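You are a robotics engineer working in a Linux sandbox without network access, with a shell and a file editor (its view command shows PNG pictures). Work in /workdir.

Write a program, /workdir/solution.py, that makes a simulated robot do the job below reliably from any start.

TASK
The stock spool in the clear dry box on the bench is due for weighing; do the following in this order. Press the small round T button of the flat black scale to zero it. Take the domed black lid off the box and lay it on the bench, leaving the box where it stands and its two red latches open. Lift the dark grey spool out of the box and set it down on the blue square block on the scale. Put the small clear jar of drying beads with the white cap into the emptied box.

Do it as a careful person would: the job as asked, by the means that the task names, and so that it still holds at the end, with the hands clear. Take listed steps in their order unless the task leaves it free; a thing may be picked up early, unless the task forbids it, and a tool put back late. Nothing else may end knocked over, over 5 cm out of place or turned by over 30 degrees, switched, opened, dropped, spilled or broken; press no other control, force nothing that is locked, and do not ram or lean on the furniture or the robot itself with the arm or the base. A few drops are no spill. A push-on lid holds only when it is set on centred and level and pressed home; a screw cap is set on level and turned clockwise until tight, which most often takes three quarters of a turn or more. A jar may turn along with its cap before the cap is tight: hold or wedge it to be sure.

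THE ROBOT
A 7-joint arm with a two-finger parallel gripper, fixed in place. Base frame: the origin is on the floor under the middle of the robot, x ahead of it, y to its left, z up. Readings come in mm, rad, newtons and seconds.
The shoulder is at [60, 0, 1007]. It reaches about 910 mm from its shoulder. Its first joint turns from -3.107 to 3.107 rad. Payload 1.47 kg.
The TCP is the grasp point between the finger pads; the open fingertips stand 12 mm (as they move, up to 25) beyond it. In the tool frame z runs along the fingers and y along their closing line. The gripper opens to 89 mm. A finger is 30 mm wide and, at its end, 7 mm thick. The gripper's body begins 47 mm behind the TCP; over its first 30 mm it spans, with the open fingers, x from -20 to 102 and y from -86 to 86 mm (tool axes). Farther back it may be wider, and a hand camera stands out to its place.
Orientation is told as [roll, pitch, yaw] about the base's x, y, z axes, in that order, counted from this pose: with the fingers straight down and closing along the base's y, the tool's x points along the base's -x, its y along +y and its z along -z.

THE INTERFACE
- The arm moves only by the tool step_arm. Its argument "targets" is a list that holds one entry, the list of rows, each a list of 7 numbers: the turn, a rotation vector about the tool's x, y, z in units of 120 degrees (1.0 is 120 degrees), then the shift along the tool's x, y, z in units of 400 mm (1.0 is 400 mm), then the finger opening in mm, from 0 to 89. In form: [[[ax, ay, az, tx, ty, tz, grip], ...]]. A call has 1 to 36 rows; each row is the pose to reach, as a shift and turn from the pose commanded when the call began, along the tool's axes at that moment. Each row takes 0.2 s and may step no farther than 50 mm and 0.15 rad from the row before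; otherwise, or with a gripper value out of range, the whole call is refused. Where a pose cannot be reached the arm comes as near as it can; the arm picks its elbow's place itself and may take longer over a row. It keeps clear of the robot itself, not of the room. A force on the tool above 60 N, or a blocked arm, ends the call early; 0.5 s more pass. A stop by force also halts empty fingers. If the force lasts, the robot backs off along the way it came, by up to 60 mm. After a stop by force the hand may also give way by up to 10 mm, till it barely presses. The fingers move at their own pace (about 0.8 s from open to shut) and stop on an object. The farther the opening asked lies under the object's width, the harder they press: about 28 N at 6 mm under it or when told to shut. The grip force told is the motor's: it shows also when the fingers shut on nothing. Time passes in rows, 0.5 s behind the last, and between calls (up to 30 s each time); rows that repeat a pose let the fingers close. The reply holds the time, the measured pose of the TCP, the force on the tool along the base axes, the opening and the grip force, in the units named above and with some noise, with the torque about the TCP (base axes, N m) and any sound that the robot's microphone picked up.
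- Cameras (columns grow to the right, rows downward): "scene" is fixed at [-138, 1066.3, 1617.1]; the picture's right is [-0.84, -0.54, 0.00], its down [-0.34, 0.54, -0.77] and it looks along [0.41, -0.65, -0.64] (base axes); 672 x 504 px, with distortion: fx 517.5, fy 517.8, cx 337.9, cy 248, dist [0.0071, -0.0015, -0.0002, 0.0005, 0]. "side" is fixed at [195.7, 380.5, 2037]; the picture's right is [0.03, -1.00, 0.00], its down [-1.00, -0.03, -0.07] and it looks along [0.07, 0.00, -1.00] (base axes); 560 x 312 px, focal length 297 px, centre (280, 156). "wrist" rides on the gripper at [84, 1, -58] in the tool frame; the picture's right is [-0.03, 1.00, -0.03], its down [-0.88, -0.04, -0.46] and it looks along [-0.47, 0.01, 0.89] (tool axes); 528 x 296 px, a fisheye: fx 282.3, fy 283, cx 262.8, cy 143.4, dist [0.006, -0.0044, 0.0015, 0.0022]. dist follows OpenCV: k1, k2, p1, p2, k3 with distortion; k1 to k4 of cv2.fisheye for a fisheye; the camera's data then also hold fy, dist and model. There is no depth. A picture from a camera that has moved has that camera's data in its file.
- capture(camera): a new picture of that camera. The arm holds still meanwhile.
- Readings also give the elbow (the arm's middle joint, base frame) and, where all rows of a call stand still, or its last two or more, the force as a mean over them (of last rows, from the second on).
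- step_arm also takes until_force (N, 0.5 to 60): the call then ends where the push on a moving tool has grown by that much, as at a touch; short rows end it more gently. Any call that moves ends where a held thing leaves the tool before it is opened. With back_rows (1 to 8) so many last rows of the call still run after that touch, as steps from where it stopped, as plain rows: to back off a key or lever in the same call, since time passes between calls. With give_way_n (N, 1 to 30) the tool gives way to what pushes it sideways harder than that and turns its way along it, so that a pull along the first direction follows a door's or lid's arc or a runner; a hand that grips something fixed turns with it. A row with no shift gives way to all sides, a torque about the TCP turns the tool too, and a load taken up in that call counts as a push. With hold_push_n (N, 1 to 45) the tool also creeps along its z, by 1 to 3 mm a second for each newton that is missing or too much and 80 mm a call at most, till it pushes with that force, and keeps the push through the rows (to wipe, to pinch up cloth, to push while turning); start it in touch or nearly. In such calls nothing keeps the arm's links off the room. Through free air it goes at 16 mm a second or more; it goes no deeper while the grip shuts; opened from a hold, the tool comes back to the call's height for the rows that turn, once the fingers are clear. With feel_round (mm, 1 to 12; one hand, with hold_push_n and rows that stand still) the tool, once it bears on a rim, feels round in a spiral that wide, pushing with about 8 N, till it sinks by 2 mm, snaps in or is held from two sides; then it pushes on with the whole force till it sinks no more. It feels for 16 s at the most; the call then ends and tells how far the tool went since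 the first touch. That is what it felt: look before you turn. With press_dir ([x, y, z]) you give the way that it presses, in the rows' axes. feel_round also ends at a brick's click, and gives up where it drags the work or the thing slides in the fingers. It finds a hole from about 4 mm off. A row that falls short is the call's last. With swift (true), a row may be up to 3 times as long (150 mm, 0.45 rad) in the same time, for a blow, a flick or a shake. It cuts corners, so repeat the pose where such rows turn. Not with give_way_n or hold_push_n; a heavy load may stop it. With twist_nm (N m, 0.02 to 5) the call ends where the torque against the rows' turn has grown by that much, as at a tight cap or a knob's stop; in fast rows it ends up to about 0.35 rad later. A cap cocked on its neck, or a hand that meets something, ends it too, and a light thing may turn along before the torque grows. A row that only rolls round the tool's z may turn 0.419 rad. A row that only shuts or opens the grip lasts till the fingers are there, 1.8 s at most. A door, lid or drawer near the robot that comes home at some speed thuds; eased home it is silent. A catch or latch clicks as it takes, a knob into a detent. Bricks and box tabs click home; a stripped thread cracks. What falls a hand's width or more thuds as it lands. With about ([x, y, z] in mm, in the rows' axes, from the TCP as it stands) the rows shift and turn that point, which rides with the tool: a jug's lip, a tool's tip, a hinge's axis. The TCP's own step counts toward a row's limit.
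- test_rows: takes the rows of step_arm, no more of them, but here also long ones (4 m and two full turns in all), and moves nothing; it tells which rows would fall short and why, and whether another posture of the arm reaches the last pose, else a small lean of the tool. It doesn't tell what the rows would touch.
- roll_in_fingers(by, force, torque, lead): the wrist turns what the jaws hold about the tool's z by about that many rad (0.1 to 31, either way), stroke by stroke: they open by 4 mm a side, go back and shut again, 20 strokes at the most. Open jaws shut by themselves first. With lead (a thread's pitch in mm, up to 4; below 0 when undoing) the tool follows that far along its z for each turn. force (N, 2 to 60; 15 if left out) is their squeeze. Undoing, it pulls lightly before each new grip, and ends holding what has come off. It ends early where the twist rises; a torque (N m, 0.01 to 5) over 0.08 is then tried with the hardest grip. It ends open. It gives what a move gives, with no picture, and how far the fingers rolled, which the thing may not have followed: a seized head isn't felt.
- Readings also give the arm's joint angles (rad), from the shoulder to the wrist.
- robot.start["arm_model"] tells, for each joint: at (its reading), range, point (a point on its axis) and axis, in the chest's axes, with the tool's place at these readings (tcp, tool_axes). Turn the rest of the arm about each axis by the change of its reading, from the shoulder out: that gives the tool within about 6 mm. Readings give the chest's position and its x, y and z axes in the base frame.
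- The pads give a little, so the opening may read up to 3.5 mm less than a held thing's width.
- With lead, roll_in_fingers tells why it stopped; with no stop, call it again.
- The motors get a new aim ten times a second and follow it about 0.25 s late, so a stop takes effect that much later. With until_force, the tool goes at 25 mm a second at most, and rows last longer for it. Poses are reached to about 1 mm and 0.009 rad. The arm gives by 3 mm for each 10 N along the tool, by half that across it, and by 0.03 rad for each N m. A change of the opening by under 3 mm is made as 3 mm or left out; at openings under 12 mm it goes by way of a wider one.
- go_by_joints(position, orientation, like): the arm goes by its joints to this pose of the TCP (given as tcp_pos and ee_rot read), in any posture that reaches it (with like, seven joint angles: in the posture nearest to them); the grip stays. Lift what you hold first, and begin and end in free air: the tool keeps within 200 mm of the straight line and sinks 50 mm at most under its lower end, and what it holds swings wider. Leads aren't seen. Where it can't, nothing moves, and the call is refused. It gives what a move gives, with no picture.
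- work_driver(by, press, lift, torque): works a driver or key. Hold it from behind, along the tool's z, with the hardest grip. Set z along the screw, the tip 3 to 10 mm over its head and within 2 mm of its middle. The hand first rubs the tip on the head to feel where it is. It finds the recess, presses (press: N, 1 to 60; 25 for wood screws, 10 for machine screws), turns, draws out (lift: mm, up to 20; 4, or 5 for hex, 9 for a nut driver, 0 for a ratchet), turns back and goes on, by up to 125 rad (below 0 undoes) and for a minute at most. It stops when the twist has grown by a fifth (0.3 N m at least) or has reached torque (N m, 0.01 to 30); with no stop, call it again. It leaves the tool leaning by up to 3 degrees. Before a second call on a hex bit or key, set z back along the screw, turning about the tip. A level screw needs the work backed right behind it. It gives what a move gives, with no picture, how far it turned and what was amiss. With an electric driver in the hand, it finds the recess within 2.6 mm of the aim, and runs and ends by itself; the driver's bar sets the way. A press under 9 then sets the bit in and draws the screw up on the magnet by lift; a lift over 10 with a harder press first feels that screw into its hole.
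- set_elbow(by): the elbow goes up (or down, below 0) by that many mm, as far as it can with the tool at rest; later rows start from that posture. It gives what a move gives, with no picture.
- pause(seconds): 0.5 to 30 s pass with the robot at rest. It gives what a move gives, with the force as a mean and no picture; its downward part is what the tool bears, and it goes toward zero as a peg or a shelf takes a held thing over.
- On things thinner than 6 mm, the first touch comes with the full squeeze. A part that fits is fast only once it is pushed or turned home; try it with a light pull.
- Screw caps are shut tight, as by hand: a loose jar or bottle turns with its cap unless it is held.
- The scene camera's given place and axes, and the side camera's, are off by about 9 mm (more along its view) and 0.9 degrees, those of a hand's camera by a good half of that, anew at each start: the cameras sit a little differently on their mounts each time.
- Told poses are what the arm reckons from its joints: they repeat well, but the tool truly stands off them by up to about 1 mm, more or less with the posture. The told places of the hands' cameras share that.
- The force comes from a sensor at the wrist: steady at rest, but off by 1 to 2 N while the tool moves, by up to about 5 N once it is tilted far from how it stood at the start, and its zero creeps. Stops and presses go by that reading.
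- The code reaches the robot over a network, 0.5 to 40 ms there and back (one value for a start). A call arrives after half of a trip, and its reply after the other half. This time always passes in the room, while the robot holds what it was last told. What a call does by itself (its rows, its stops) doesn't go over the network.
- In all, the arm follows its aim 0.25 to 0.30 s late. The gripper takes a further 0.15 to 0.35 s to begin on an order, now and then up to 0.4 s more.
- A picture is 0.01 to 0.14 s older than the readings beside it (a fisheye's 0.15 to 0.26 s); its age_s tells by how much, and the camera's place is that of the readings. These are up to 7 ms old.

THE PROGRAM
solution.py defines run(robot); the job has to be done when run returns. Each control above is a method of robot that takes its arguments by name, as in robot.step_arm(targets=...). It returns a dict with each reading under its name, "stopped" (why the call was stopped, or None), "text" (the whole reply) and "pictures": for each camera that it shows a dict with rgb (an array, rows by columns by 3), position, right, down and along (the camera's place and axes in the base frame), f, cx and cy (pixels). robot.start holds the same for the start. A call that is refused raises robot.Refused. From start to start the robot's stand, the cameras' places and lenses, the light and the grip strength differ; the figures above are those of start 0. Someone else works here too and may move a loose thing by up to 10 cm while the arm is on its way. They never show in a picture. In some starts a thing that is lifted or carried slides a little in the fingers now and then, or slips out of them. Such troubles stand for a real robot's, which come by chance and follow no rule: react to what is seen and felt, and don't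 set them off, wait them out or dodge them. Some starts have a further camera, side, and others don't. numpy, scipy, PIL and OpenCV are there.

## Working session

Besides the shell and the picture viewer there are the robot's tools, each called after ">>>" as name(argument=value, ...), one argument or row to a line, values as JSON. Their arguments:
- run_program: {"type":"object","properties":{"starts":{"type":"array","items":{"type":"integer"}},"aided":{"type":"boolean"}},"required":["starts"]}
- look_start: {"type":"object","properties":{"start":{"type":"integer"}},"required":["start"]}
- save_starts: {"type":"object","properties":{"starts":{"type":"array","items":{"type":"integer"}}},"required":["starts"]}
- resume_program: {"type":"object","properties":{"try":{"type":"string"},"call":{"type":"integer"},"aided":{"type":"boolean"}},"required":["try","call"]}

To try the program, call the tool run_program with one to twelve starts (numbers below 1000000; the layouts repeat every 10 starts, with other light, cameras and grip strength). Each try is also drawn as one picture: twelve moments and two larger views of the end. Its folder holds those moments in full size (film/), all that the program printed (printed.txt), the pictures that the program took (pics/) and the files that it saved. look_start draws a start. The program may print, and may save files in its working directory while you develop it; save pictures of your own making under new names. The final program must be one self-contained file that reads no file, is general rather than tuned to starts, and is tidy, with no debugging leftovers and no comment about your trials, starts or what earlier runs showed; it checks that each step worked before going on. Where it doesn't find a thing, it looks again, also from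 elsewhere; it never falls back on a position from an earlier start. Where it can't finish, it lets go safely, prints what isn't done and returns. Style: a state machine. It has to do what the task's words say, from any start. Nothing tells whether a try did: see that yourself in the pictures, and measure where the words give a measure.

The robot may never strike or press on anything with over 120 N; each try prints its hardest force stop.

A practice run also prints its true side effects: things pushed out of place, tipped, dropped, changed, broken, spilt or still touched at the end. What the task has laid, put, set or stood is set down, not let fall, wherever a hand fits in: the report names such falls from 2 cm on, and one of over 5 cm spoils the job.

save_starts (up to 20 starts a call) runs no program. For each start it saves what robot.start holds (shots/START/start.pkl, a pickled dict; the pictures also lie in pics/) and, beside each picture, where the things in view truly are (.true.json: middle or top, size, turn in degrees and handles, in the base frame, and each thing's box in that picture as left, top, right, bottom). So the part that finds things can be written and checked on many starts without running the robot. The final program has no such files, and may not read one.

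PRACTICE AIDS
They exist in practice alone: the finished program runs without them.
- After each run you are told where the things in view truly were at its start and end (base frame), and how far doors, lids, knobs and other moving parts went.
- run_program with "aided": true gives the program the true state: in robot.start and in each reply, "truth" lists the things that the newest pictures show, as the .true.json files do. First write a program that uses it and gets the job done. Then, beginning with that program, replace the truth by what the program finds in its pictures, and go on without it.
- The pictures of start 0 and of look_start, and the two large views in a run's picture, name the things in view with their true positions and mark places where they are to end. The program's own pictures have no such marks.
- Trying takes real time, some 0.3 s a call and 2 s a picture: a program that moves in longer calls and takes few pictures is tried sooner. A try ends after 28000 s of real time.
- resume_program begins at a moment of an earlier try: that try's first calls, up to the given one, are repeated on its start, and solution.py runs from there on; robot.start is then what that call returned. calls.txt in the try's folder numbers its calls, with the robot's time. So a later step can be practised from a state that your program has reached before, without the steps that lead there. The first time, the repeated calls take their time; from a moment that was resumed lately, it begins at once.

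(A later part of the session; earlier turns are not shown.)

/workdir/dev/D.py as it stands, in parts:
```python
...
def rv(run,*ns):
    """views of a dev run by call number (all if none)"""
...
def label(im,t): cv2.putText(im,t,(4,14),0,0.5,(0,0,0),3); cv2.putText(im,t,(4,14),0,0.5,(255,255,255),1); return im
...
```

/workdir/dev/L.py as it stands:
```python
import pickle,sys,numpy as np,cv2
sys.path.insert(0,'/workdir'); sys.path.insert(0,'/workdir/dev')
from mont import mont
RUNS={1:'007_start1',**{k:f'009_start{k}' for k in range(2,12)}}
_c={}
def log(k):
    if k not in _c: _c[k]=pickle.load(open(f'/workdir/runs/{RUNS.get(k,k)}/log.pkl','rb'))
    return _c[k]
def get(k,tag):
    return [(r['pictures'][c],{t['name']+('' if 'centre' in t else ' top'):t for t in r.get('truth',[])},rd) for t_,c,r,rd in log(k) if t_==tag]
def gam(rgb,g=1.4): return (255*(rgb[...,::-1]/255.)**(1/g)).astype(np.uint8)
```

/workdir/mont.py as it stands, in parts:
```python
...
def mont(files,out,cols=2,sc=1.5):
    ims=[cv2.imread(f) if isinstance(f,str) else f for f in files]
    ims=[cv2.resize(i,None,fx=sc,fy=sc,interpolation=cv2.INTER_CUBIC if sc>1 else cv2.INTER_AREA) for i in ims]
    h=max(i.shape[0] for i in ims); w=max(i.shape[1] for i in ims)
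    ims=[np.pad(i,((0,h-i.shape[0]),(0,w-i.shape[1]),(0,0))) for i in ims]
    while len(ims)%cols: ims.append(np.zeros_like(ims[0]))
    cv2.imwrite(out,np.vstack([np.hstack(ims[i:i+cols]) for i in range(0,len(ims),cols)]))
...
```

```bash
cd /workdir && head -c 29000 src/5_job.py
```

```text
# ------------------------------------------------------------------ the bench

Thing = namedtuple("Thing", "name find top distance")
THE_SCALE = Thing("scale", find_scale, SCALE_TOP, 330)
THE_BOX = Thing("box", find_box, BOX_RIM, 240)
THE_JAR = Thing("jar", find_jar, JAR_HEIGHT, 240)
THE_LOST_JAR = Thing("jar", find_jar_any_way_up, JAR_RADIUS, 330)
DarkThing = namedtuple("DarkThing", "name shape rolls")
THE_LID = DarkThing("lid", LID, LID_ROLLS)
THE_SPOOL = DarkThing("spool", SPOOL, (0, 90))
CRUISE = 285


class Bench:
    """What is known of the bench and the things on it, and the ways of looking at them."""

    def __init__(self, robot, arm):
        self.robot, self.arm = robot, arm
        self.mount_error = np.zeros(6)
        self.camera = arm.tool.inverse().times(self.view_of(robot.start).pose)
        scene = robot.start["pictures"]["scene"]
        eye, along = np.array(scene["position"], float), np.array(scene["along"], float)
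        self.bearing = bearing(eye + along * (SHOULDER[2] - 150 - eye[2]) / min(along[2], -0.1))
        self.z = self.marks = None
        self.views, self.where = [], {}

    def view_of(self, reply):
        return View(reply["pictures"]["wrist"], self.arm.tool, self.arm.gap, self.mount_error)

    def look(self):
        return self.view_of(self.robot.capture(camera="wrist"))

    def scene(self):
        return self.robot.capture(camera="scene")["pictures"]["scene"]

    def travel(self, goal, grip, exact=True):
        """Takes the empty hand over everything on the bench to this pose."""
        arm = self.arm
        if self.z is not None and norm(flat(goal.p - arm.tool.p)) > 120:
            arm.rise(self.z + CRUISE)
            if goal.p[2] < self.z + CRUISE - 30:
                arm.swing_to(within_reach(Pose(at_height(goal.p, self.z + CRUISE), goal.R)), grip)
        arm.swing_to(goal, grip)
        arm.settle(goal, exact)

    def stand_back(self, azimuth, distance=440, lean=38 * DEG):
        place = SHOULDER + toward(np.clip(azimuth, -98 * DEG, 98 * DEG)) * distance + UP * 275
        self.travel(Pose(place, hand(azimuth, lean)), 89, exact=False)

    def overview(self, *stand):
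        self.stand_back(*stand)
        return self.look()

    def look_at(self, point, distance, azimuth, slant=3 * DEG):
        """A view of a point, slanting from the vertical by at least that much."""
        if self.z is not None and abs(self.arm.joints[2]) > 0.9:
            self.stand_back(bearing(point))
            self.arm.unwind()
        azimuth = bearing(point) + np.clip(wrap(azimuth - bearing(point)), -75 * DEG, 75 * DEG)
        for extra in range(0, 26, 5):
            axes = hand(azimuth, self.camera.tilt + slant + extra * DEG)
            goal = Pose(point - axes @ self.camera.place([0, 0, distance]), axes)
            if stretch(goal) <= EASY_REACH or abs(slant) > 15 * DEG:
                break
        self.travel(within_reach(goal), 89, exact=False)
        return self.look()

    def survey(self):
        """Calibrates the camera, finds the bench's height and sees roughly where things are."""
        side = 1 if wrap(bearing(self.arm.tool.p) - self.bearing) > 0 else -1
        views = [self.overview(self.bearing + side * k * 20 * DEG) for k in (2, 1, 0, -1, -2)]
        points = rough_bench(match_views(views))
        if len(points) < 30:
            self.bearing = (self.bearing + 150 * DEG) % math.pi - math.pi / 2
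            raise Trouble("the bench was not found")
        middle = np.median(points, axis=0)
        self.bearing = bearing(middle)
        middle = at_height(SHOULDER + toward(self.bearing) * 590, middle[2])
        for azimuth, slant in ((-70, 22), (-45, -22), (45, -22), (75, 22)):
            views.append(self.look_at(middle, 440, self.bearing + side * azimuth * DEG, slant * DEG))
        self.mount_error, self.marks = calibrate(views, match_views(views))
        if len(self.marks) < 60 or abs(self.marks[0, 2] - middle[2]) > 50:
            self.mount_error = np.zeros(6)
            raise Trouble("the bench's height is not certain")
        self.z, self.views = self.marks[0, 2], views
        for thing in (THE_SCALE, THE_BOX, THE_JAR):
            self.where[thing.name] = self.agreed([thing.find(view, self.z) for view in views])

    @staticmethod
    def agreed(poses):
        """The pose that most of these sightings share, if two of them do."""
        poses = [pose for pose in poses if pose]
        votes = [sum(norm(a.p - b.p) < 10 for b in poses) for a in poses]
        return poses[int(np.argmax(votes))] if poses and max(votes) > 1 else None

    def search(self, thing, first):
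        """Looks along the bench for a thing, beginning in this direction."""
        sightings = []
        for offset, distance, lean in ((0, 440, 38), (12, 520, 45), (-12, 520, 45), (30, 440, 38), (50, 440, 38),
                                       (70, 440, 38), (-30, 440, 38), (-50, 440, 38), (-70, 440, 38)):
            sightings.append(thing.find(self.overview(first + offset * DEG, distance, lean * DEG), self.z))
            if self.agreed(sightings):
                return self.agreed(sightings)
        raise Trouble(f"the {thing.name} was not found")

    def locate(self, thing):
        """A thing's pose from a fresh view straight above it, and that view."""
        guess = self.where.get(thing.name) or self.search(thing, self.bearing)
        for attempt in range(4):
            view = self.look_at(at_height(guess.p, self.z + thing.top), thing.distance,
                                guess.yaw, (3 + 3 * attempt) * DEG)
            found = thing.find(view, self.z)
            self.where[thing.name] = found or self.search(thing, bearing(guess.p))
            if found and norm(found.p - guess.p) < 25:
                return found, view
            guess = self.where[thing.name]
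        raise Trouble(f"the {thing.name} was not seen clearly")

    def seek(self, thing):
        """The pose of a black thing that may lie any way up, from two close views, and those views."""
        covers = [solid for name, shape in (("scale", SCALE), ("lid", LID), ("spool", SPOOL))
                  if name != thing.name and name in self.where for solid in bulk(shape, self.where[name])]
        guess = last = self.where[thing.name]
        for attempt, offset in enumerate((None, 0, -20, 20)):
            if offset is not None:
                azimuth = bearing(last.p) + offset * DEG
                views = [self.overview(azimuth + k * 16 * DEG, 440 + 20 * attempt) for k in (1, 0, -1)]
                around = at_height(SHOULDER + toward(azimuth) * 650, self.z)
                guesses = dark_guesses(thing.shape, thing.rolls, views, around, covers)
                guess = find_dark(thing.shape, guesses, views, self.z, covers) or guesses[0]
            point = at_height(guess.p, np.clip(guess.p[2] - 40, self.z + 45, self.z + 170))
            side = 1 if bearing(point) < bearing(self.where["box"].p) + 5 * DEG else -1
            aside = self.look_at(point, 400, bearing(point) + side * 75 * DEG, 28 * DEG)
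            views = [self.look_at(point, 380, facing_away(guess).yaw), aside]
            self.where["box"] = find_box(views[0], self.z) or self.where["box"]
            guesses = [Pose(at_height(guess.p, z), guess.R @ turn([flip, 0, 0]))
                       for z in np.arange(guess.p[2], self.z - 25, -30) for flip in (0, math.pi)]
            found = find_dark(thing.shape, guesses, views, self.z, covers)
            if found:
                found = Pose.level(found.p, found.yaw) if found.tilt < 5 * DEG else found
                self.where[thing.name] = facing_away(found)
                return self.where[thing.name], views
        raise Trouble(f"the {thing.name} was not found")

    def confirm(self, shape, pose, freedom=LEVEL, covers=()):
        """A last look from close by: the pose made exact, provided that the thing is still there."""
        found = fit(shape, pose, [self.look()], freedom, 12, covers, in_sight=0.25)
        if found.score < 0.55 or norm(flat(found.pose.p - pose.p)) > 10:
            raise Trouble("it is no longer where it was seen")
        return found.pose

    def obstacles(self, *but):
        """What stands on the bench, as upright blocks: a level frame and two opposite corners in it."""
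        solids = {"box": slab(120, 67, 1, 0, BOX_RIM + 2), "latches": corners(BOX), "lid": corners(LID),
                  "scale": slab(110, 85, 1, 0, BLOCK_TOP), "spool": corners(SPOOL), "jar": corners(JAR)}
        for name, points in solids.items():
            pose = self.where.get("box" if name == "latches" else name)
            if pose and name not in but:
                frame = Pose.level(at_height(pose.p, self.z), pose.yaw)
                points = frame.local(pose.place(points))
                yield frame, flat(points.min(0)), points.max(0)

    def clearance(self, points, *but):
        """How far each of these points is from the nearest thing on the bench."""
        return np.min([norm(frame.local(points) - np.clip(frame.local(points), low, high), axis=-1)
                       for frame, low, high in self.obstacles(*but)], axis=0)

    def room(self, tool, gap, but):
        """How far the hand, in this pose and with this opening, is from the bench and the other things."""
        points = tool.place(hand_points(gap))
        return min(self.clearance(points, but).min(), points[:, 2].min() - self.z)

    def awkwardness(self, tool, gap, but):
        """Near zero for a tool pose that is in reach, clear of things and easy on the wrist."""
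        return (2 * max(0, stretch(tool) - EASY_REACH) + max(0, 12 - self.room(tool, gap, but)) ** 2
                + abs(twist(tool)) + 100 * max(0, abs(twist(tool)) - 110 * DEG))

    def lifted_clear(self, tool, gap, but):
        """The tool pose, raised as far as it has to be to touch nothing."""
        poses = [tool.shifted(UP * d) for d in range(0, 300, 10)]
        return next((pose for pose in poses if self.room(pose, gap, but) > 8), poses[-1])

    def free_spot(self, name, shape, pose, tool):
        """A resting pose shifted to bare bench nearby, with room for the tool that holds the thing."""
        level = Pose.level(at_height(pose.p, self.z), pose.yaw)
        points = level.local(pose.place(corners(shape)))
        half_x, half_y, _ = np.ptp(points, axis=0) / 2
        cell, frame = 5, Pose(level.place(flat(points.min(0) + points.max(0)) / 2), level.R)
        x, y = np.mgrid[-550:551:cell, -550:551:cell]
        grid = frame.place(np.stack([x, y, 0 * x], -1))
        feet = [other.place(list(itertools.product(*zip(low, high)))) for other, low, high in self.obstacles(name)]
        known = frame.local(np.concatenate([self.marks] + feet))[:, 1::-1]
        top = cv2.fillConvexPoly(np.zeros(x.shape, np.uint8), cv2.convexHull(np.int32((known + 550) / cell)), 1)
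        gaps = self.clearance(grid, name)

        def share(cells, margin):
            size = [2 * math.ceil((half + margin) / cell) + 1 for half in (half_y, half_x)]
            return cv2.blur(cells.astype(np.float32), size)

        cost = (2e4 * share(top == 0, 0) + 2e4 * share(gaps < 15, 0) + 800 * share(gaps < 70, 0)
                + 5e3 * share(~bare_bench(self.views, self.marks, grid) & (top > 0), 12)
                + 0.3 * np.hypot(x, y) + 3 * np.maximum(0, norm(flat(grid - SHOULDER), axis=-1) - 640))
        cost, shifts = cost[::2, ::2].ravel(), (grid - frame.p)[::2, ::2].reshape(-1, 3)
        best = min(np.argsort(cost)[:800],
                   key=lambda k: cost[k] + 20 * self.awkwardness(tool.shifted(shifts[k]), self.arm.gap + 13, name))
        return pose.shifted(shifts[best])

    def free_way(self, name, shape, begin, end):
        """A carried thing's poses above its begin and its end, as low as lets it pass the other things."""
        extent = np.linspace(corners(shape).min(0), corners(shape).max(0), 7)
        points = list(itertools.product(*extent.T))

        def closeness(way):
            places = [pose.place(points) for pose in (begin, *way, end)]
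            return sum(np.mean(np.maximum(0, 25 - self.clearance(np.linspace(a, b, 30), name)) ** 2) * norm(b - a)
                       for a, b in zip(places, places[1:]))

        heights = [max(begin.p[2], end.p[2] + lift) for lift in (45, 110, 242)]
        return min(([Pose(at_height(pose.p, z), pose.R) for pose in (begin, end)] for z in heights), key=closeness)


# ------------------------------------------------------------------ the job

class State(Enum):
    SURVEY = auto()
    PRESS_TARE = auto()
    CHECK_ZERO = auto()
    FIND_LID = auto()
    GRIP_LID = auto()
    GRIP_UPSET_LID = auto()
    LAY_LID = auto()
    FIND_SPOOL = auto()
    GRIP_SPOOL = auto()
    SET_SPOOL = auto()
    FIND_JAR = auto()
    GRIP_JAR = auto()
    GRIP_LYING_JAR = auto()
    STAGE_JAR = auto()
    RESEAT_JAR = auto()
    STOW_JAR = auto()
    DONE = auto()


STEPS = ((State.CHECK_ZERO, "zeroing the scale"), (State.LAY_LID, "laying the lid on the bench"),
         (State.SET_SPOOL, "setting the spool on the block"), (State.STOW_JAR, "putting the jar into the box"))
MOST_VISITS = 6
TARE_FORCES = (11, 16, 22, 29, 37, 45)
JAR_LEAN = 21 * DEG
UPSET = 78 * DEG


def jar_hold(azimuth, lean):
    return tips_at(3 * toward(azimuth) - 16 * UP, hand(azimuth, lean), CAP_WIDTH)


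class Job:
    """One method for each state; it gives the next state.

    The FIND states look where a thing is.  They lead on to the next step once it is where it belongs,
    so they serve as the check after it was put down and as the way back after it slipped.
    """

    def __init__(self, robot):
        self.arm = Arm(robot)
        self.bench = Bench(robot, self.arm)
        self.where = self.bench.where
        self.visits = Counter()
        self.taken, self.set_down = None, set()

    def survey(self):
        self.bench.survey()
        return State.PRESS_TARE

    # -- the scale

    def press_tare(self):
        arm, bench = self.arm, self.bench
        scale, _ = bench.locate(THE_SCALE)
        button = scale.place(BUTTON)
        axes = min((hand(bearing(button), lean * DEG) for lean in (0, 15, 30)),
                   key=lambda a: max(EASY_REACH, stretch(tips_at(button + UP * 60, a, 0))))
        above = tips_at(button + UP * 60, axes, 0)
        bench.travel(above, grip=0)
        scale = self.where["scale"] = bench.confirm(SCALE, scale)
        touching = tips_at(scale.place(BUTTON), axes, 0)
        force = TARE_FORCES[self.visits[State.CHECK_ZERO]]
        arm.go(touching.shifted(UP * 12), step=12)
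        pressed = arm.go(touching.shifted(-UP * (10 + 0.6 * force)), step=1.5, touch=force)
        arm.go(above, step=20, hold=1)
        if not pressed:
            raise Trouble("the button was not felt")
        return State.CHECK_ZERO

    def check_zero(self):
        scale = self.where["scale"]
        for elsewhere in (False, True):
            self.arm.wait(2.5)
            view = self.bench.look_at(scale.place(DISPLAY), 230, scale.yaw) if elsewhere else self.bench.look()
            if reads_zero(view, fit(SCALE, scale, [view]).pose):
                return State.FIND_LID
        return State.PRESS_TARE

    # -- the lid

    def find_lid(self):
        bench = self.bench
        if "lid" not in self.where:
            self.where["lid"] = bench.locate(THE_BOX)[0].shifted(UP * BOX_RIM)
        lid, _ = bench.seek(THE_LID)
        points = lid.place(corners(LID))
        if points[:, 2].min() < bench.z + 15 and bench.clearance(points, "lid", "latches").min() > 0:
            if "lid" in self.set_down:
                return State.FIND_SPOOL
            if self.visits[State.FIND_LID] == MOST_VISITS:
                print("The lid fell onto the bench and could not be set down anew.")
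                return State.FIND_SPOOL
        return State.GRIP_LID if lid.tilt < UPSET else State.GRIP_UPSET_LID

    def grip_lid(self):
        """The dome is too wide for the jaws, so the lid is taken by its filament port.

        Fingers that lie along the dome cover the port's whole length; from the side they cover less.
        """
        def behind(tool):
            return tool.shifted(-100 * tool.R[:, 2])

        def cost(tool):
            return (bench.awkwardness(tool, 24, "lid") + 0.2 * bench.awkwardness(behind(tool), 24, "lid")
                    + 3 * self.where["lid"].local(tool.p)[2])

        arm, bench = self.arm, self.bench
        holds = [tips_at(PORT + beyond * toward(side * a * DEG) - depth * UP, hand(side * a * DEG, lean * DEG), 13)
                 for a, lean, beyond, depth in ((0, 47, 21.5, 33), (45, 50, 9, 13), (70, 55, 9, 12), (110, 55, 9, 12))
                 for side in (1, -1)]
        for lid in (self.where["lid"], self.where["lid"].spun(math.pi)):
            port, grip = lid.place(PORT), min((lid.times(hold) for hold in holds), key=cost)
            bench.travel(bench.lifted_clear(behind(grip), 24, "lid"), grip=24, exact=False)
            seen = find_port(bench.look(), port)
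            if seen is not None:
                break
        else:
            raise Trouble("the lid's port was not seen")
        lid, grip = lid.shifted(seen - port), grip.shifted(seen - port)
        self.need_room(grip, 24, "lid")
        self.close_in(grip, lid.R[:, 2] * 40, slack=4)
        self.take("lid", lid, 13)
        arm.carry(lid.shifted(lid.R[:, 2] * 12), step=1.5)
        arm.carry(lid.shifted(lid.R[:, 2] * 45), step=10)
        return State.LAY_LID

    def grip_upset_lid(self):
        """A lid on its back is taken by a wall, and one on its side across its height."""
        lid = self.where["lid"]
        holds = [(180, (x, y, 18), 13) for x in (0, -45, 45) for y in (50, -50)]
        holds += [(90, (0, 30, 28), 56), (-90, (0, -30, 28), 56)]
        grips = [(lid.times(tips_at(np.array(tip), turn([-roll * DEG, 0, 0]) @ hand(a, lean * DEG), width)), width)
                 for roll, tip, width in holds for a in (0, math.pi) for lean in (0, 25, 45)]
        grip, width = min((g for g in grips if g[0].R[2, 2] < -0.5),
                          key=lambda g: self.bench.awkwardness(g[0], g[1] + 28, "lid") + 0.3 * norm(g[0].p - lid.p))
        self.need_room(grip, width + 28, "lid")
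        self.bench.travel(grip.shifted(-60 * grip.R[:, 2]), grip=width + 28)
        self.close_in(grip, -35 * grip.R[:, 2], slack=6)
        self.take("lid", lid, width)
        self.arm.carry(lid.shifted(UP * 12), step=3)
        return State.LAY_LID

    def lay_lid(self):
        self.where["spool"] = self.where["box"].shifted(UP * SPOOL_IN_BOX)
        lid = self.arm.held()
        self.set_aside("lid", LID, lid.yaw, (0,) if lid.tilt < UPSET else LID_ROLLS)
        return State.FIND_LID

    # -- the spool

    def find_spool(self):
        bench = self.bench
        spool, views = bench.seek(THE_SPOOL)
        if "spool" in self.set_down:
            block = fit(BLOCK, self.where["block"], views[1:], covers=bulk(SPOOL, spool), in_sight=0.2)
            if block.score > 0.5 and norm(spool.p - block.pose.place(UP * (BLOCK_TOP + SPOOL_RADIUS))) < 35:
                return State.FIND_JAR
        if abs(spool.R[2, 1]) > 0.3:
            raise Trouble("the spool has fallen over")
        self.where["spool"] = facing_away(Pose.level(spool.p, heading(spool.R[:, 1]) - math.pi / 2))
        return State.GRIP_SPOOL

    def grip_spool(self):
        """By its two faces, with the fingertips just above the box's rim."""
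        hold = tips_at(np.array([8.0, 0.0, 76.0]), hand(0, 34 * DEG), SPOOL_WIDTH)
        self.bench.travel(self.where["spool"].times(hold).shifted(UP * 45), grip=82)
        spool = self.where["spool"] = self.bench.confirm(SPOOL, self.where["spool"])
        self.close_in(spool.times(hold), UP * 35, slack=6)
        self.take("spool", spool, SPOOL_WIDTH)
        self.arm.carry(spool.shifted(UP * 20), step=3)
        return State.SET_SPOOL

    def set_spool(self):
        """The hand sees the block only from aside, so the scene camera watches that it stays in place."""
        arm, bench = self.arm, self.bench
        height = bench.z + 212 + SPOOL_RADIUS
        spool = Pose.level(at_height(arm.held().p, height), arm.held().yaw)
        arm.carry(spool, step=12)
        middle = at_height(self.where["scale"].place([35, 0, 0]), height)
        side = spool.R[:, 1] * np.sign(spool.R[:, 1] @ (self.where["box"].p - middle))
        for offset in (230, 330, 120):
            arm.go(within_reach(arm.holding_at(Pose(middle + side * offset, spool.R))), step=20, hold=3)
            block = find_block(bench.look(), bench.z, bulk(SPOOL, arm.held()))
            if block and norm(flat(block.p - middle)) < 150:
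                break
        else:
            raise Trouble("the blue block was not found")
        seen_twice = bench.agreed([block, self.where.get("block")])
        self.where["block"], top = block, block.place(UP * BLOCK_TOP)
        before = blue_round(bench.scene(), top)
        spot = Pose(top + UP * SPOOL_RADIUS, spool.R)
        arm.carry(spot.shifted(UP * 80))
        arm.carry(spot.shifted(UP * 30), step=12)
        if not arm.lower(spot, 10, slack=25):
            raise Trouble("the spool did not come to rest on the block")
        if not seen_twice and near_edge_moved(before, blue_round(bench.scene(), top)):
            raise Trouble("the block was moved")
        self.put_down("spool")
        return State.FIND_SPOOL

    # -- the jar

    def find_jar(self):
        bench = self.bench
        box, view = bench.locate(THE_BOX)
        jar = best_of((fit(CAP, guess, [view], LOOSE, 6)
                       for guess in cap_guesses(view, bench.z + BOX_FLOOR + JAR_HEIGHT)), 0.75)
        if jar and np.all(abs(box.local(jar.p)) < (100, 30, BOX_RIM)):
            self.where["jar"] = jar
            return State.DONE if "jar" in self.set_down else State.RESEAT_JAR
        jar, _ = bench.locate(THE_JAR if self.visits[State.FIND_JAR] == 1 else THE_LOST_JAR)
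        return State.GRIP_JAR if jar.tilt < UPSET else State.GRIP_LYING_JAR

    def grip_jar(self):
        """By its cap.  Only a hand that leans little fits into the box with it."""
        jar = Pose.level(self.where["jar"].p, bearing(self.where["jar"].p))
        holds = [(lean, jar_hold(a * DEG, lean))
                 for lean in (JAR_LEAN, 35 * DEG, 50 * DEG, 62 * DEG) for a in range(-90, 91, 15)]
        lean, hold = min(holds, key=lambda h: 20 * h[0] + self.bench.awkwardness(jar.times(h[1]), 86, "jar"))
        self.lift_jar(jar, hold, 86)
        return State.STOW_JAR if lean == JAR_LEAN else State.STAGE_JAR

    def grip_lying_jar(self):
        """By its cap, in one of the ways that let the hand stand it up afterwards."""
        jar = self.where["jar"]
        hands = [hand((side + roll) * DEG, lean * DEG)
                 for side, lean in ((-90, 62), (-90, 76), (-90, 90), (90, -30)) for roll in range(-28, 29, 14)]
        hold = min((tips_at(13 * axes[:, 2] - 5 * UP, axes, CAP_WIDTH) for axes in hands),
                   key=lambda h: self.bench.awkwardness(jar.times(h), 82, "jar") + 0.02 * stretch(jar.times(h)))
        if self.bench.awkwardness(jar.times(hold), 82, "jar") > 30:
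            raise Trouble("the jar lies where the hand can't take it")
        self.lift_jar(jar, hold, 82, bulk(NECK, jar))
        return State.STAGE_JAR

    def lift_jar(self, jar, hold, opening, covers=()):
        back = -jar.times(hold).R[:, 2]
        self.bench.travel(jar.times(hold).shifted(back * 50), grip=opening)
        jar = self.where["jar"] = Pose(self.bench.confirm(CAP, jar, covers=covers).p, jar.R)
        self.close_in(jar.times(hold), back * 35, slack=4)
        self.take("jar", jar, CAP_WIDTH)
        self.arm.go(within_reach(self.arm.tool.shifted(UP * 25)), step=5)

    def stage_jar(self):
        """Stands the jar where it can be taken with the grip that fits into the box."""
        self.set_aside("jar", JAR, bearing(self.arm.tool.p) - facing(self.arm.load.inverse()), (0,))
        return State.FIND_JAR

    def reseat_jar(self):
        """A jar that slipped into the box is taken once more and stood up straight."""
        arm, box = self.arm, self.where["box"]
        jar = Pose(self.where["jar"].p, box.R)
        grip = jar.times(jar_hold(math.pi / 2, JAR_LEAN))
        self.bench.travel(grip.shifted(UP * 90), grip=86)
        self.close_in(grip, UP * 50, slack=6)
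        self.take("jar", jar, CAP_WIDTH)
        arm.carry(jar.shifted(UP * 25), step=3)
        if not arm.lower(jar, 4, slack=15):
            raise Trouble("the jar did not reach the box's floor")
        self.put_down("jar")
        return State.FIND_JAR

    def stow_jar(self):
        """The jar goes in with its foot tipped forward, so that its round edge leads it between the walls."""
        arm, bench = self.arm, self.bench
        box = self.where["box"]

        def jar_at(along, foot, tip):
            axes = turn([0, -tip * DEG, 0]) @ turn(UP * (math.pi / 2 - facing(arm.load.inverse())))
            return box.times(Pose(np.array([along, 0, foot]) + axes[:, 2] * JAR_HEIGHT, axes))

        jar = arm.held()
        side = np.clip(box.local(jar.p)[1], -150, 150)
        if abs(side) > 40:
            arm.go(within_reach(arm.holding_at(Pose(box.place([-50, side, 210 + JAR_HEIGHT]), jar.R))), step=15)
            arm.carry(jar_at(-40, 225, 16))
        arm.carry(jar_at(-10, 200, 16), step=10)
        arm.settle(arm.holding_at(jar_at(-10, 200, 16)))
        view = bench.look()
        jar = fit(CAP, arm.held(), [view], STANDING, 20, in_sight=0.25)
        arm.load = arm.tool.inverse().times(Pose(jar.pose.p, arm.held().R))
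        body = [arm.held().place(drum(JAR_RADIUS + 3, -JAR_HEIGHT, 0))]
        box = self.where["box"] = bench.confirm(BOX, box, STANDING * [1, 1, 1, 1, 1, 0.003], body)
        arm.carry(jar_at(-10, 195, 16), step=5)
        if arm.carry(jar_at(-10, 150, 16), step=3, touch=4):
            raise Trouble("the jar caught on the box's rim")
        arm.carry(jar_at(0, 60, 0), step=5, touch=4)
        if not arm.lower(jar_at(0, BOX_FLOOR, 0), 4, slack=18):
            raise Trouble("the jar did not reach the box's floor")
        self.put_down("jar")
        return State.FIND_JAR

    # -- shared by the steps

    def need_room(self, grip, gap, name):
        if self.bench.room(grip, gap, name) <= 0:
            raise Trouble(f"the hand has no room at the {name}")

    def close_in(self, grip, away, slack):
        """The last stretch to a grip, by feel."""
        self.arm.go(grip.shifted(away), step=8)
        for force in (3, 4.5):
            if not self.arm.go(grip, step=3, touch=force) or norm(self.arm.tool.p - grip.p) < slack:
                return
        self.arm.go(grip.shifted(away), step=8)
        raise Trouble("the fingers met something on their way in")

    def take(self, name, pose, width):
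        self.arm.take(pose, width)
        self.taken = name
        self.set_down.discard(name)

    def put_down(self, name):
        self.where[name] = self.arm.held()
        self.set_down.add(name)
        self.arm.release()
        self.arm.rise(self.bench.z + CRUISE)

    def set_aside(self, name, shape, yaw, rolls):
        """Sets the held thing down on bare bench, with that one of these rolls which is nearest to its own."""
        arm, bench, held = self.arm, self.bench, self.arm.held()
        below = at_height(held.place(corners(shape)).mean(0), bench.z)
        rest = min((resting(shape, below, yaw, roll) for roll in rolls), key=lambda r: norm(r.R - held.R))
        spot = bench.free_spot(name, shape, rest, arm.holding_at(rest))
        for pose, step in zip(bench.free_way(name, shape, held, spot), (10, 20)):
            arm.go(within_reach(arm.holding_at(pose)), step=step)
        arm.carry(spot.shifted(UP * 45))
        if not arm.lower(spot, 3, slack=18):
            raise Trouble(f"the {name} did not come to rest on the bench")
        self.put_down(name)

    def after_trouble(self, state, trouble):
        """A thing that is still held is set down or carried anew; any other is looked for again."""
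        if self.arm.load:
            return {"lid": State.LAY_LID, "spool": State.SET_SPOOL, "jar": State.STAGE_JAR}[self.taken]
        if isinstance(trouble, Slipped):
            self.where[self.taken] = self.arm.last_held
        finders = (State.FIND_JAR, State.FIND_SPOOL, State.FIND_LID)
        return next((finder for finder in finders if finder.value <= state.value), state)

    def let_go(self):
        """Lowers a thing that is still held till it rests, and opens the fingers."""
        arm = self.arm
        if arm.load:
            arm.go(Pose(at_height(arm.tool.p, self.bench.z + 30), arm.tool.R), step=4, touch=5, exact=False)
            arm.release()

    def withdraw(self):
        if self.bench.z is not None:
            self.arm.rise(self.bench.z + CRUISE + 30)


def run(robot):
    job = Job(robot)
    state, reaso
```

```bash
cd /workdir && tail -c +29001 src/5_job.py
```

```text
n = State.SURVEY, "its check kept failing"
    while state is not State.DONE and job.visits[state] < MOST_VISITS:
        job.visits[state] += 1
        try:
            state = getattr(job, state.name.lower())()
        except (Trouble, robot.Refused) as trouble:
            reason = str(trouble)
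            state = job.after_trouble(state, trouble)
    for ending in (job.let_go, job.withdraw):
        with suppress(Trouble, robot.Refused):
            ending()
    undone = [text for last, text in STEPS if last.value >= state.value]
    if undone:
        print(f"Not done: {', '.join(undone)} ({reason}).")
```

```bash
cd /workdir && cat tr.sh ih.sh dev/jaronly.py dev/D.py dev/wrap.py; ./tr.sh 035_start59 TROUBLE 8 3 3 | cut -c1-260; ls runs | tail -15
```

```text
#!/bin/bash
# tr.sh run pattern before max
grep -v ' look$' runs/$1/trace.txt | grep -m${4:-1} -B${3:-3} -A${5:-0} -E "$2" | sed 's/the force on the tool changed b\?y\? *//; s/  */ /g' | cut -c1-260
#!/bin/bash
# in-hand history: ih.sh runprefix thing
for d in runs/$1_*; do echo -n "${d#runs/}: "; grep -E "$2 in hand|TROUBLE" $d/trace.txt | sed -E 's/.* g ([0-9.]+) .*in hand \[([^]]*)\] tilt ([0-9]+).*/\2 t\3 g\1/; s/\. / /g; s/  */ /g; s/TROUBLE ([a-z_]+) .*/!\1/' | tr '\n' '|'; echo; done

def _pt(self):
    self.visits[State.FIND_JAR]=1; self.where['jar']=self.where['box'].times(Pose.level([0,180,132]))
    return State.FIND_JAR
Job.press_tare=_pt
# offline data access for the solution's vision
import sys,glob,types,pickle,os,time
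sys.path.insert(0,'/workdir/dev')
from L import *
exec(''.join(open(f).read() for f in sorted(glob.glob('/workdir/src/*.py'))))
def toolpose(r): return Pose(np.array(r['tcp_pos']),Rotation.from_euler('xyz',r['ee_rot']).as_matrix()@np.diag([-1.,1,-1]))
CAL=pickle.load(open('/workdir/dev/cal.pkl','rb')) if os.path.exists('/workdir/dev/cal.pkl') else {}
def views(k,*tags):
    out=[]
    for tag in tags:
        for p,T,r in get(k,tag):
            if p.get('model')!='fisheye': continue
            v=View(p,toolpose(r),r['finger_gap'],CAL[k][0] if k in CAL else np.zeros(6)); v.T=T; v.tag=tag; out.append(v)
    return out
def truth(k,tag=None):
    T={}
    for t_,c,r,rd in log(k):
        for src in (rd,r):
            T.update({t['name']+('' if 'centre' in t else ' top'):t for t in src.get('truth',[])})
        if t_==(tag or 'scale'): break
    return T
def show(view,items,sc=2,g=1.3,crop=None,out=420):
    im=gam(view.rgb,g).copy(); im[view.clear()==0]=im[view.clear()==0]*0.7+np.array([0,0,70])
    if crop is not None:
        P,half=crop; q=view.project(P); h=half/norm(P-view.pose.p)*view.focal[0]; sc=out/(2*h); off=out/2-sc*q; size=(out,out)
    else: off=np.array([.5*sc-.5]*2); size=(int(im.shape[1]*sc),int(im.shape[0]*sc))
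    im=cv2.warpAffine(im,np.array([[sc,0,off[0]],[0,sc,off[1]]]),size,flags=cv2.INTER_CUBIC)
    for shape,pose in items:
        if pose is None: continue
        for part,w,px,n,_ in visible_outlines(view,shape,pose,()):
            for q in px*sc+off: cv2.circle(im,tuple(int(x) for x in np.round(q*16)),14,(0,255,0),-1,cv2.LINE_AA,4)
    return im
def rv(run,*ns):
    """views of a dev run by call number (all if none)"""
    e,m=pickle.load(open(f'/workdir/runs/{run}/cal.pkl','rb')); out=[]; T={}
    for tag,c,r,rd in log(run):
        for src in (rd,r): T.update({t['name']+('' if 'centre' in t else ' top'):t for t in src.get('truth') or []})
        n=int(tag.split(':')[1])
        if c=='wrist' and (not ns or n in ns or tag.split(':')[0] in ns):
            v=View(r['pictures'][c],toolpose(rd),rd['finger_gap'],e); v.T=dict(T); v.tag=tag; v.n=n; v.z=m[0,2] if m is not None else None; v.rd=rd; out.append(v)
    return out
def label(im,t): cv2.putText(im,t,(4,14),0,0.5,(0,0,0),3); cv2.putText(im,t,(4,14),0,0.5,(255,255,255),1); return im
def sheet(run,*ns,cols=3,sc=1.0): mont([label(gam(v.rgb,1.2).copy(),v.tag) for v in rv(run,*ns)],'/workdir/v/m.png',cols,sc)

# ---- dev wrapper: logging only
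import pickle as _pk, traceback as _tb
_run=run; _L=[]; _T={}; _OUT=[]; _S=['']; _J=[]
def _say(*a): _OUT.append(' '.join(str(x) for x in a))
_NAMES={'lid':'rear dry box lid','spool':'filament spool','jar':'desiccant jar','box':'rear dry box','block':'weighing riser','scale':'kitchen scale','latch':'rear dry box left latch'}
class _Rob:
    def __init__(s,r): s._r=r; s.start=r.start; s.Refused=r.Refused; s.n=0; s.last=r.start; s.prev={}
    def __getattr__(s,k):
        def f(**kw):
            r=getattr(s._r,k)(**kw); s.n+=1
            for t in r.get('truth') or []: _T[t['name']+('' if 'centre' in t else ' top')]=t
            if k=='capture': _L.append((_S[0]+':%d'%s.n,kw['camera'],r,s.last)); _say('  ',s.n,'look')
            elif 'tcp_pos' in r:
                s.last=r; ex=''; a=_J[0].arm
                tool=Pose(np.array(r['tcp_pos']),Rotation.from_euler('xyz',r['ee_rot']).as_matrix()@np.diag([-1.,1,-1]))
                for n,full in _NAMES.items():
                    t=_T.get(full)
                    if not t: continue
                    c=np.array(t['centre']); key=np.r_[c,t.get('tilt',0)]
                    if a.load and n in _S[0]: ex+=f" [{n} in hand {np.round(tool.local(c))} tilt {t['tilt']}]"
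                    elif n in s.prev and norm(key-s.prev[n])>1.9: ex+=f" <{n} moved {key[:3]-s.prev[n][:3]} tilt {key[3]}>"
                    elif n in s.prev: continue
                    s.prev[n]=key
                _say('  ',s.n,r['t'],np.round(r['tcp_pos']).astype(int),'st',round(stretch(tool)),'F',r['wrist_force'],'g',r['finger_gap'],'u%g'%kw['until_force'] if 'until_force' in kw else '',(r['stopped'] or '')[11:50],r.get('heard',''),' '.join('OUT OF REACH '+str(r[x])+str(r['joint angles']) for x in r if 'out of reach' in x),ex)
            return r
        return f
def _wrapstate(name):
    g=getattr(Job,name)
    def f(self):
        _J[:]=[self]; _S[0]=name; _say('STATE',name)
        try: return g(self)
        except Exception as e: _say('TROUBLE',name,repr(e)); raise
    setattr(Job,name,f)
for _s in [x.name.lower() for x in State][:-1]+['withdraw']: _wrapstate(_s)
def run(robot):
    P=robot.start.setdefault('pictures',{})
    for c in ('scene','wrist'):
        if c not in P: P[c]=robot.capture(camera=c)['pictures'][c]
    try: _run(_Rob(robot))
    except Exception: _say('CRASH',_tb.format_exc())
    finally:
        b=_J[0].bench
        _pk.dump(_L,open('log.pkl','wb')); _pk.dump((b.mount_error,b.marks),open('cal.pkl','wb')); open('trace.txt','w').write('\n'.join(_OUT)+'\n')
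        print(' | '.join(x[:110] for x in _OUT if x.startswith(('TROUBLE','CRASH'))) or 'smooth')
 121 188.6 [ 126 734 1027] st 618 F [-0.1, 0.4, 0.0] g 85.7 
 122 189.6 [ 126 733 1028] st 619 F [0.2, 0.4, 0.2] g 86.0 
 124 190.7 [ 128 739 1015] st 619 F [-0.1, 0.5, 0.4] g 86.0 
 125 193.7 [128 751 982] st 619 F [-0.1, 0.1, 0.3] g 86.0 u3 
 126 195.7 [128 751 983] st 619 F [0.4, -0.2, 1.0] g 67.7 
 127 197.5 [ 129 751 1007] st 627 F [-0.1, 0.0, -1.4] g 67.7 [jar in hand [-22. 0. 68.] tilt 0]
STATE stow_jar
 128 199.3 [ 149 713 1074] st 619 F [-0.3, 0.1, 0.7] g 52.0 row 6: the held thing left the tool; th [jar in hand [-60. 99. 176.] tilt 90]
TROUBLE stow_jar Slipped('it slipped out of the fingers')
STATE find_jar
 129 200.7 [ 146 693 1132] st 629 F [0.0, 0.1, -0.1] g 52.0 
 130 202.6 [ 303 562 1153] st 508 F [0.2, 0.1, 0.2] g 88.7 
 131 203.6 [ 303 562 1153] st 509 F [0.2, 0.1, 0.3] g 88.7 
 133 205.6 [ 160 667 1109] st 522 F [0.2, -0.1, 0.7] g 88.7 
 134 206.6 [ 160 666 1108] st 520 F [0.0, 0.2, 0.4] g 88.7 
 136 207.7 [ 160 666 1133] st 533 F [0.1, 0.4, 0.4] g 88.7 
 137 210.1 [ 317 640 1105] st 524 F [-0.2, 0.5, 0.2] g 88.7 
 138 211.9 [ 319 639 1105] st 525 F [-0.2, 0.3, 0.1] g 88.7 
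STATE grip_lying_jar
TROUBLE grip_lying_jar Trouble("the jar lies where the hand can't take it")
STATE find_jar
 140 213.8 [ 303 561 1154] st 508 F [0.0, 0.2, 0.3] g 88.7 
 141 214.8 [ 302 562 1153] st 508 F [0.3, -0.2, 0.4] g 88.7 
 143 217.4 [ 319 651 1108] st 547 F [0.0, 0.4, -0.1] g 88.7 
 144 219.2 [ 320 651 1109] st 549 F [0.3, 0.4, 0.0] g 88.7 
STATE grip_lying_jar
TROUBLE grip_lying_jar Trouble("the jar lies where the hand can't take it")
STATE find_jar
 146 221.2 [ 304 560 1154] st 508 F [0.2, 0.0, 0.2] g 88.7 
 147 222.2 [ 303 562 1153] st 508 F [0.1, 0.1, 0.2] g 88.7 
034_start42
034_start45
034_start48
035_start50
035_start51
035_start52
035_start53
035_start54
035_start55
035_start56
035_start57
035_start58
035_start59
035_start60
035_start61
```

```bash
cd /workdir && cat > /tmp/a.py <<'E'
import sys; sys.path.insert(0,'dev')
from D import *
vs=rv('035_start59',123,132,135,139)
for v in vs: print(v.tag)
for k,t in vs[-1].T.items(): print(k,{a:b for a,b in t.items() if a in('centre','top','size','turn','tilt','yaw')})
mont([label(gam(v.rgb,1.2).copy(),v.tag) for v in vs],'v/m.png',2,1.6)
E
python3 /tmp/a.py; ls runs/035_start59 runs/035_start59/film
```

```text
grip_jar:123
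find_jar:132
find_jar:135
find_jar:139
kitchen scale tare button {'centre': [591.0, 130.0, 867.0]}
rear dry box {'centre': [330.0, 598.0, 935.0], 'size': [134.0, 234.0, 174.0], 'yaw': -49.0, 'tilt': 0}
filament spool {'centre': [638.0, 249.0, 996.0], 'size': [200.0, 200.0, 66.0], 'yaw': 40.0, 'tilt': 90}
weighing riser top {'top': [642.0, 254.0, 895.0], 'size': [110.0, 110.0], 'yaw': -91.0}
desiccant jar {'centre': [247.0, 713.0, 888.0], 'size': [80.0, 80.0, 128.0], 'yaw': -100.0, 'tilt': 90}
rear dry box top {'top': [330.0, 598.0, 858.0], 'size': [80.0, 210.0], 'yaw': -49.0}
rear dry box right latch {'centre': [382.0, 538.0, 1028.0]}
rear dry box lid {'centre': [471.0, 416.0, 876.0], 'size': [112.0, 240.0, 57.0], 'yaw': -49.0, 'tilt': 0}
rear dry box left latch {'centre': [278.0, 658.0, 1028.0]}
jar lid {'centre': [306.0, 703.0, 888.0], 'size': [68.0, 68.0, 15.0], 'yaw': -100.0, 'tilt': 90}
weighing riser {'centre': [642.0, 254.0, 881.0], 'size': [110.0, 110.0, 30.0], 'yaw': -87.0, 'tilt': 0}
kitchen scale {'centre': [621.0, 228.0, 857.0], 'size': [170.0, 220.0, 18.0], 'yaw': -49.0, 'tilt': 0}
job card {'centre': [644.0, 495.0, 858.0], 'size': [127.0, 74.0, 0.0], 'yaw': -44.0, 'tilt': 0}
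pad of job cards {'centre': [645.0, 499.0, 853.0], 'size': [127.0, 76.0, 10.0], 'yaw': -46.0, 'tilt': 0}
printed clip {'centre': [420.0, 936.0, 856.0], 'size': [40.0, 24.0, 16.0], 'yaw': 99.0, 'tilt': 0}
rubber stamp {'centre': [681.0, 615.0, 887.0], 'size': [62.0, 32.0, 78.0], 'yaw': -20.0, 'tilt': 0}
sanding block {'centre': [519.0, 678.0, 863.0], 'size': [110.0, 62.0, 30.0], 'yaw': -18.0, 'tilt': 0}
nail brush {'centre': [456.0, 805.0, 865.0], 'size': [95.0, 36.0, 34.0], 'yaw': -143.0, 'tilt': 0}
spare build sheet {'centre': [890.0, 333.0, 849.0], 'size': [252.0, 267.0, 1.0], 'yaw': -47.0, 'tilt': 0}
tool drawer {'centre': [774.0, 6.0, 712.0]}
spares drawer {'centre': [806.0, 32.0, 568.0]}
marker pen {'centre': [606.0, 778.0, 857.0], 'size': [135.0, 20.0, 18.0], 'yaw': -32.0, 'tilt': 0}
sponge {'centre': [274.0, 928.0, 864.0]}
ink pad {'centre': [826.0, 553.0, 856.0], 'size': [110.0, 144.0, 16.0], 'yaw': -31.0, 'tilt': 0}
printed bracket {'centre': [223.0, 1016.0, 868.0], 'size': [50.0, 30.0, 40.0], 'yaw': 20.0, 'tilt': 0}
printed gear {'centre': [48.0, 1100.0, 856.0], 'size': [49.0, 49.0, 16.0], 'yaw': -85.0, 'tilt': 180}
runs/035_start59:
cal.pkl
calls.txt
film
film.png
log.pkl
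pics
printed.txt
solution.py
trace.txt

runs/035_start59/film:
00_0s.png
01_18s.png
02_40s.png
03_58s.png
04_75s.png
05_92s.png
06_115s.png
07_139s.png
08_160s.png
09_178s.png
10_210s.png
11_238s.png
```

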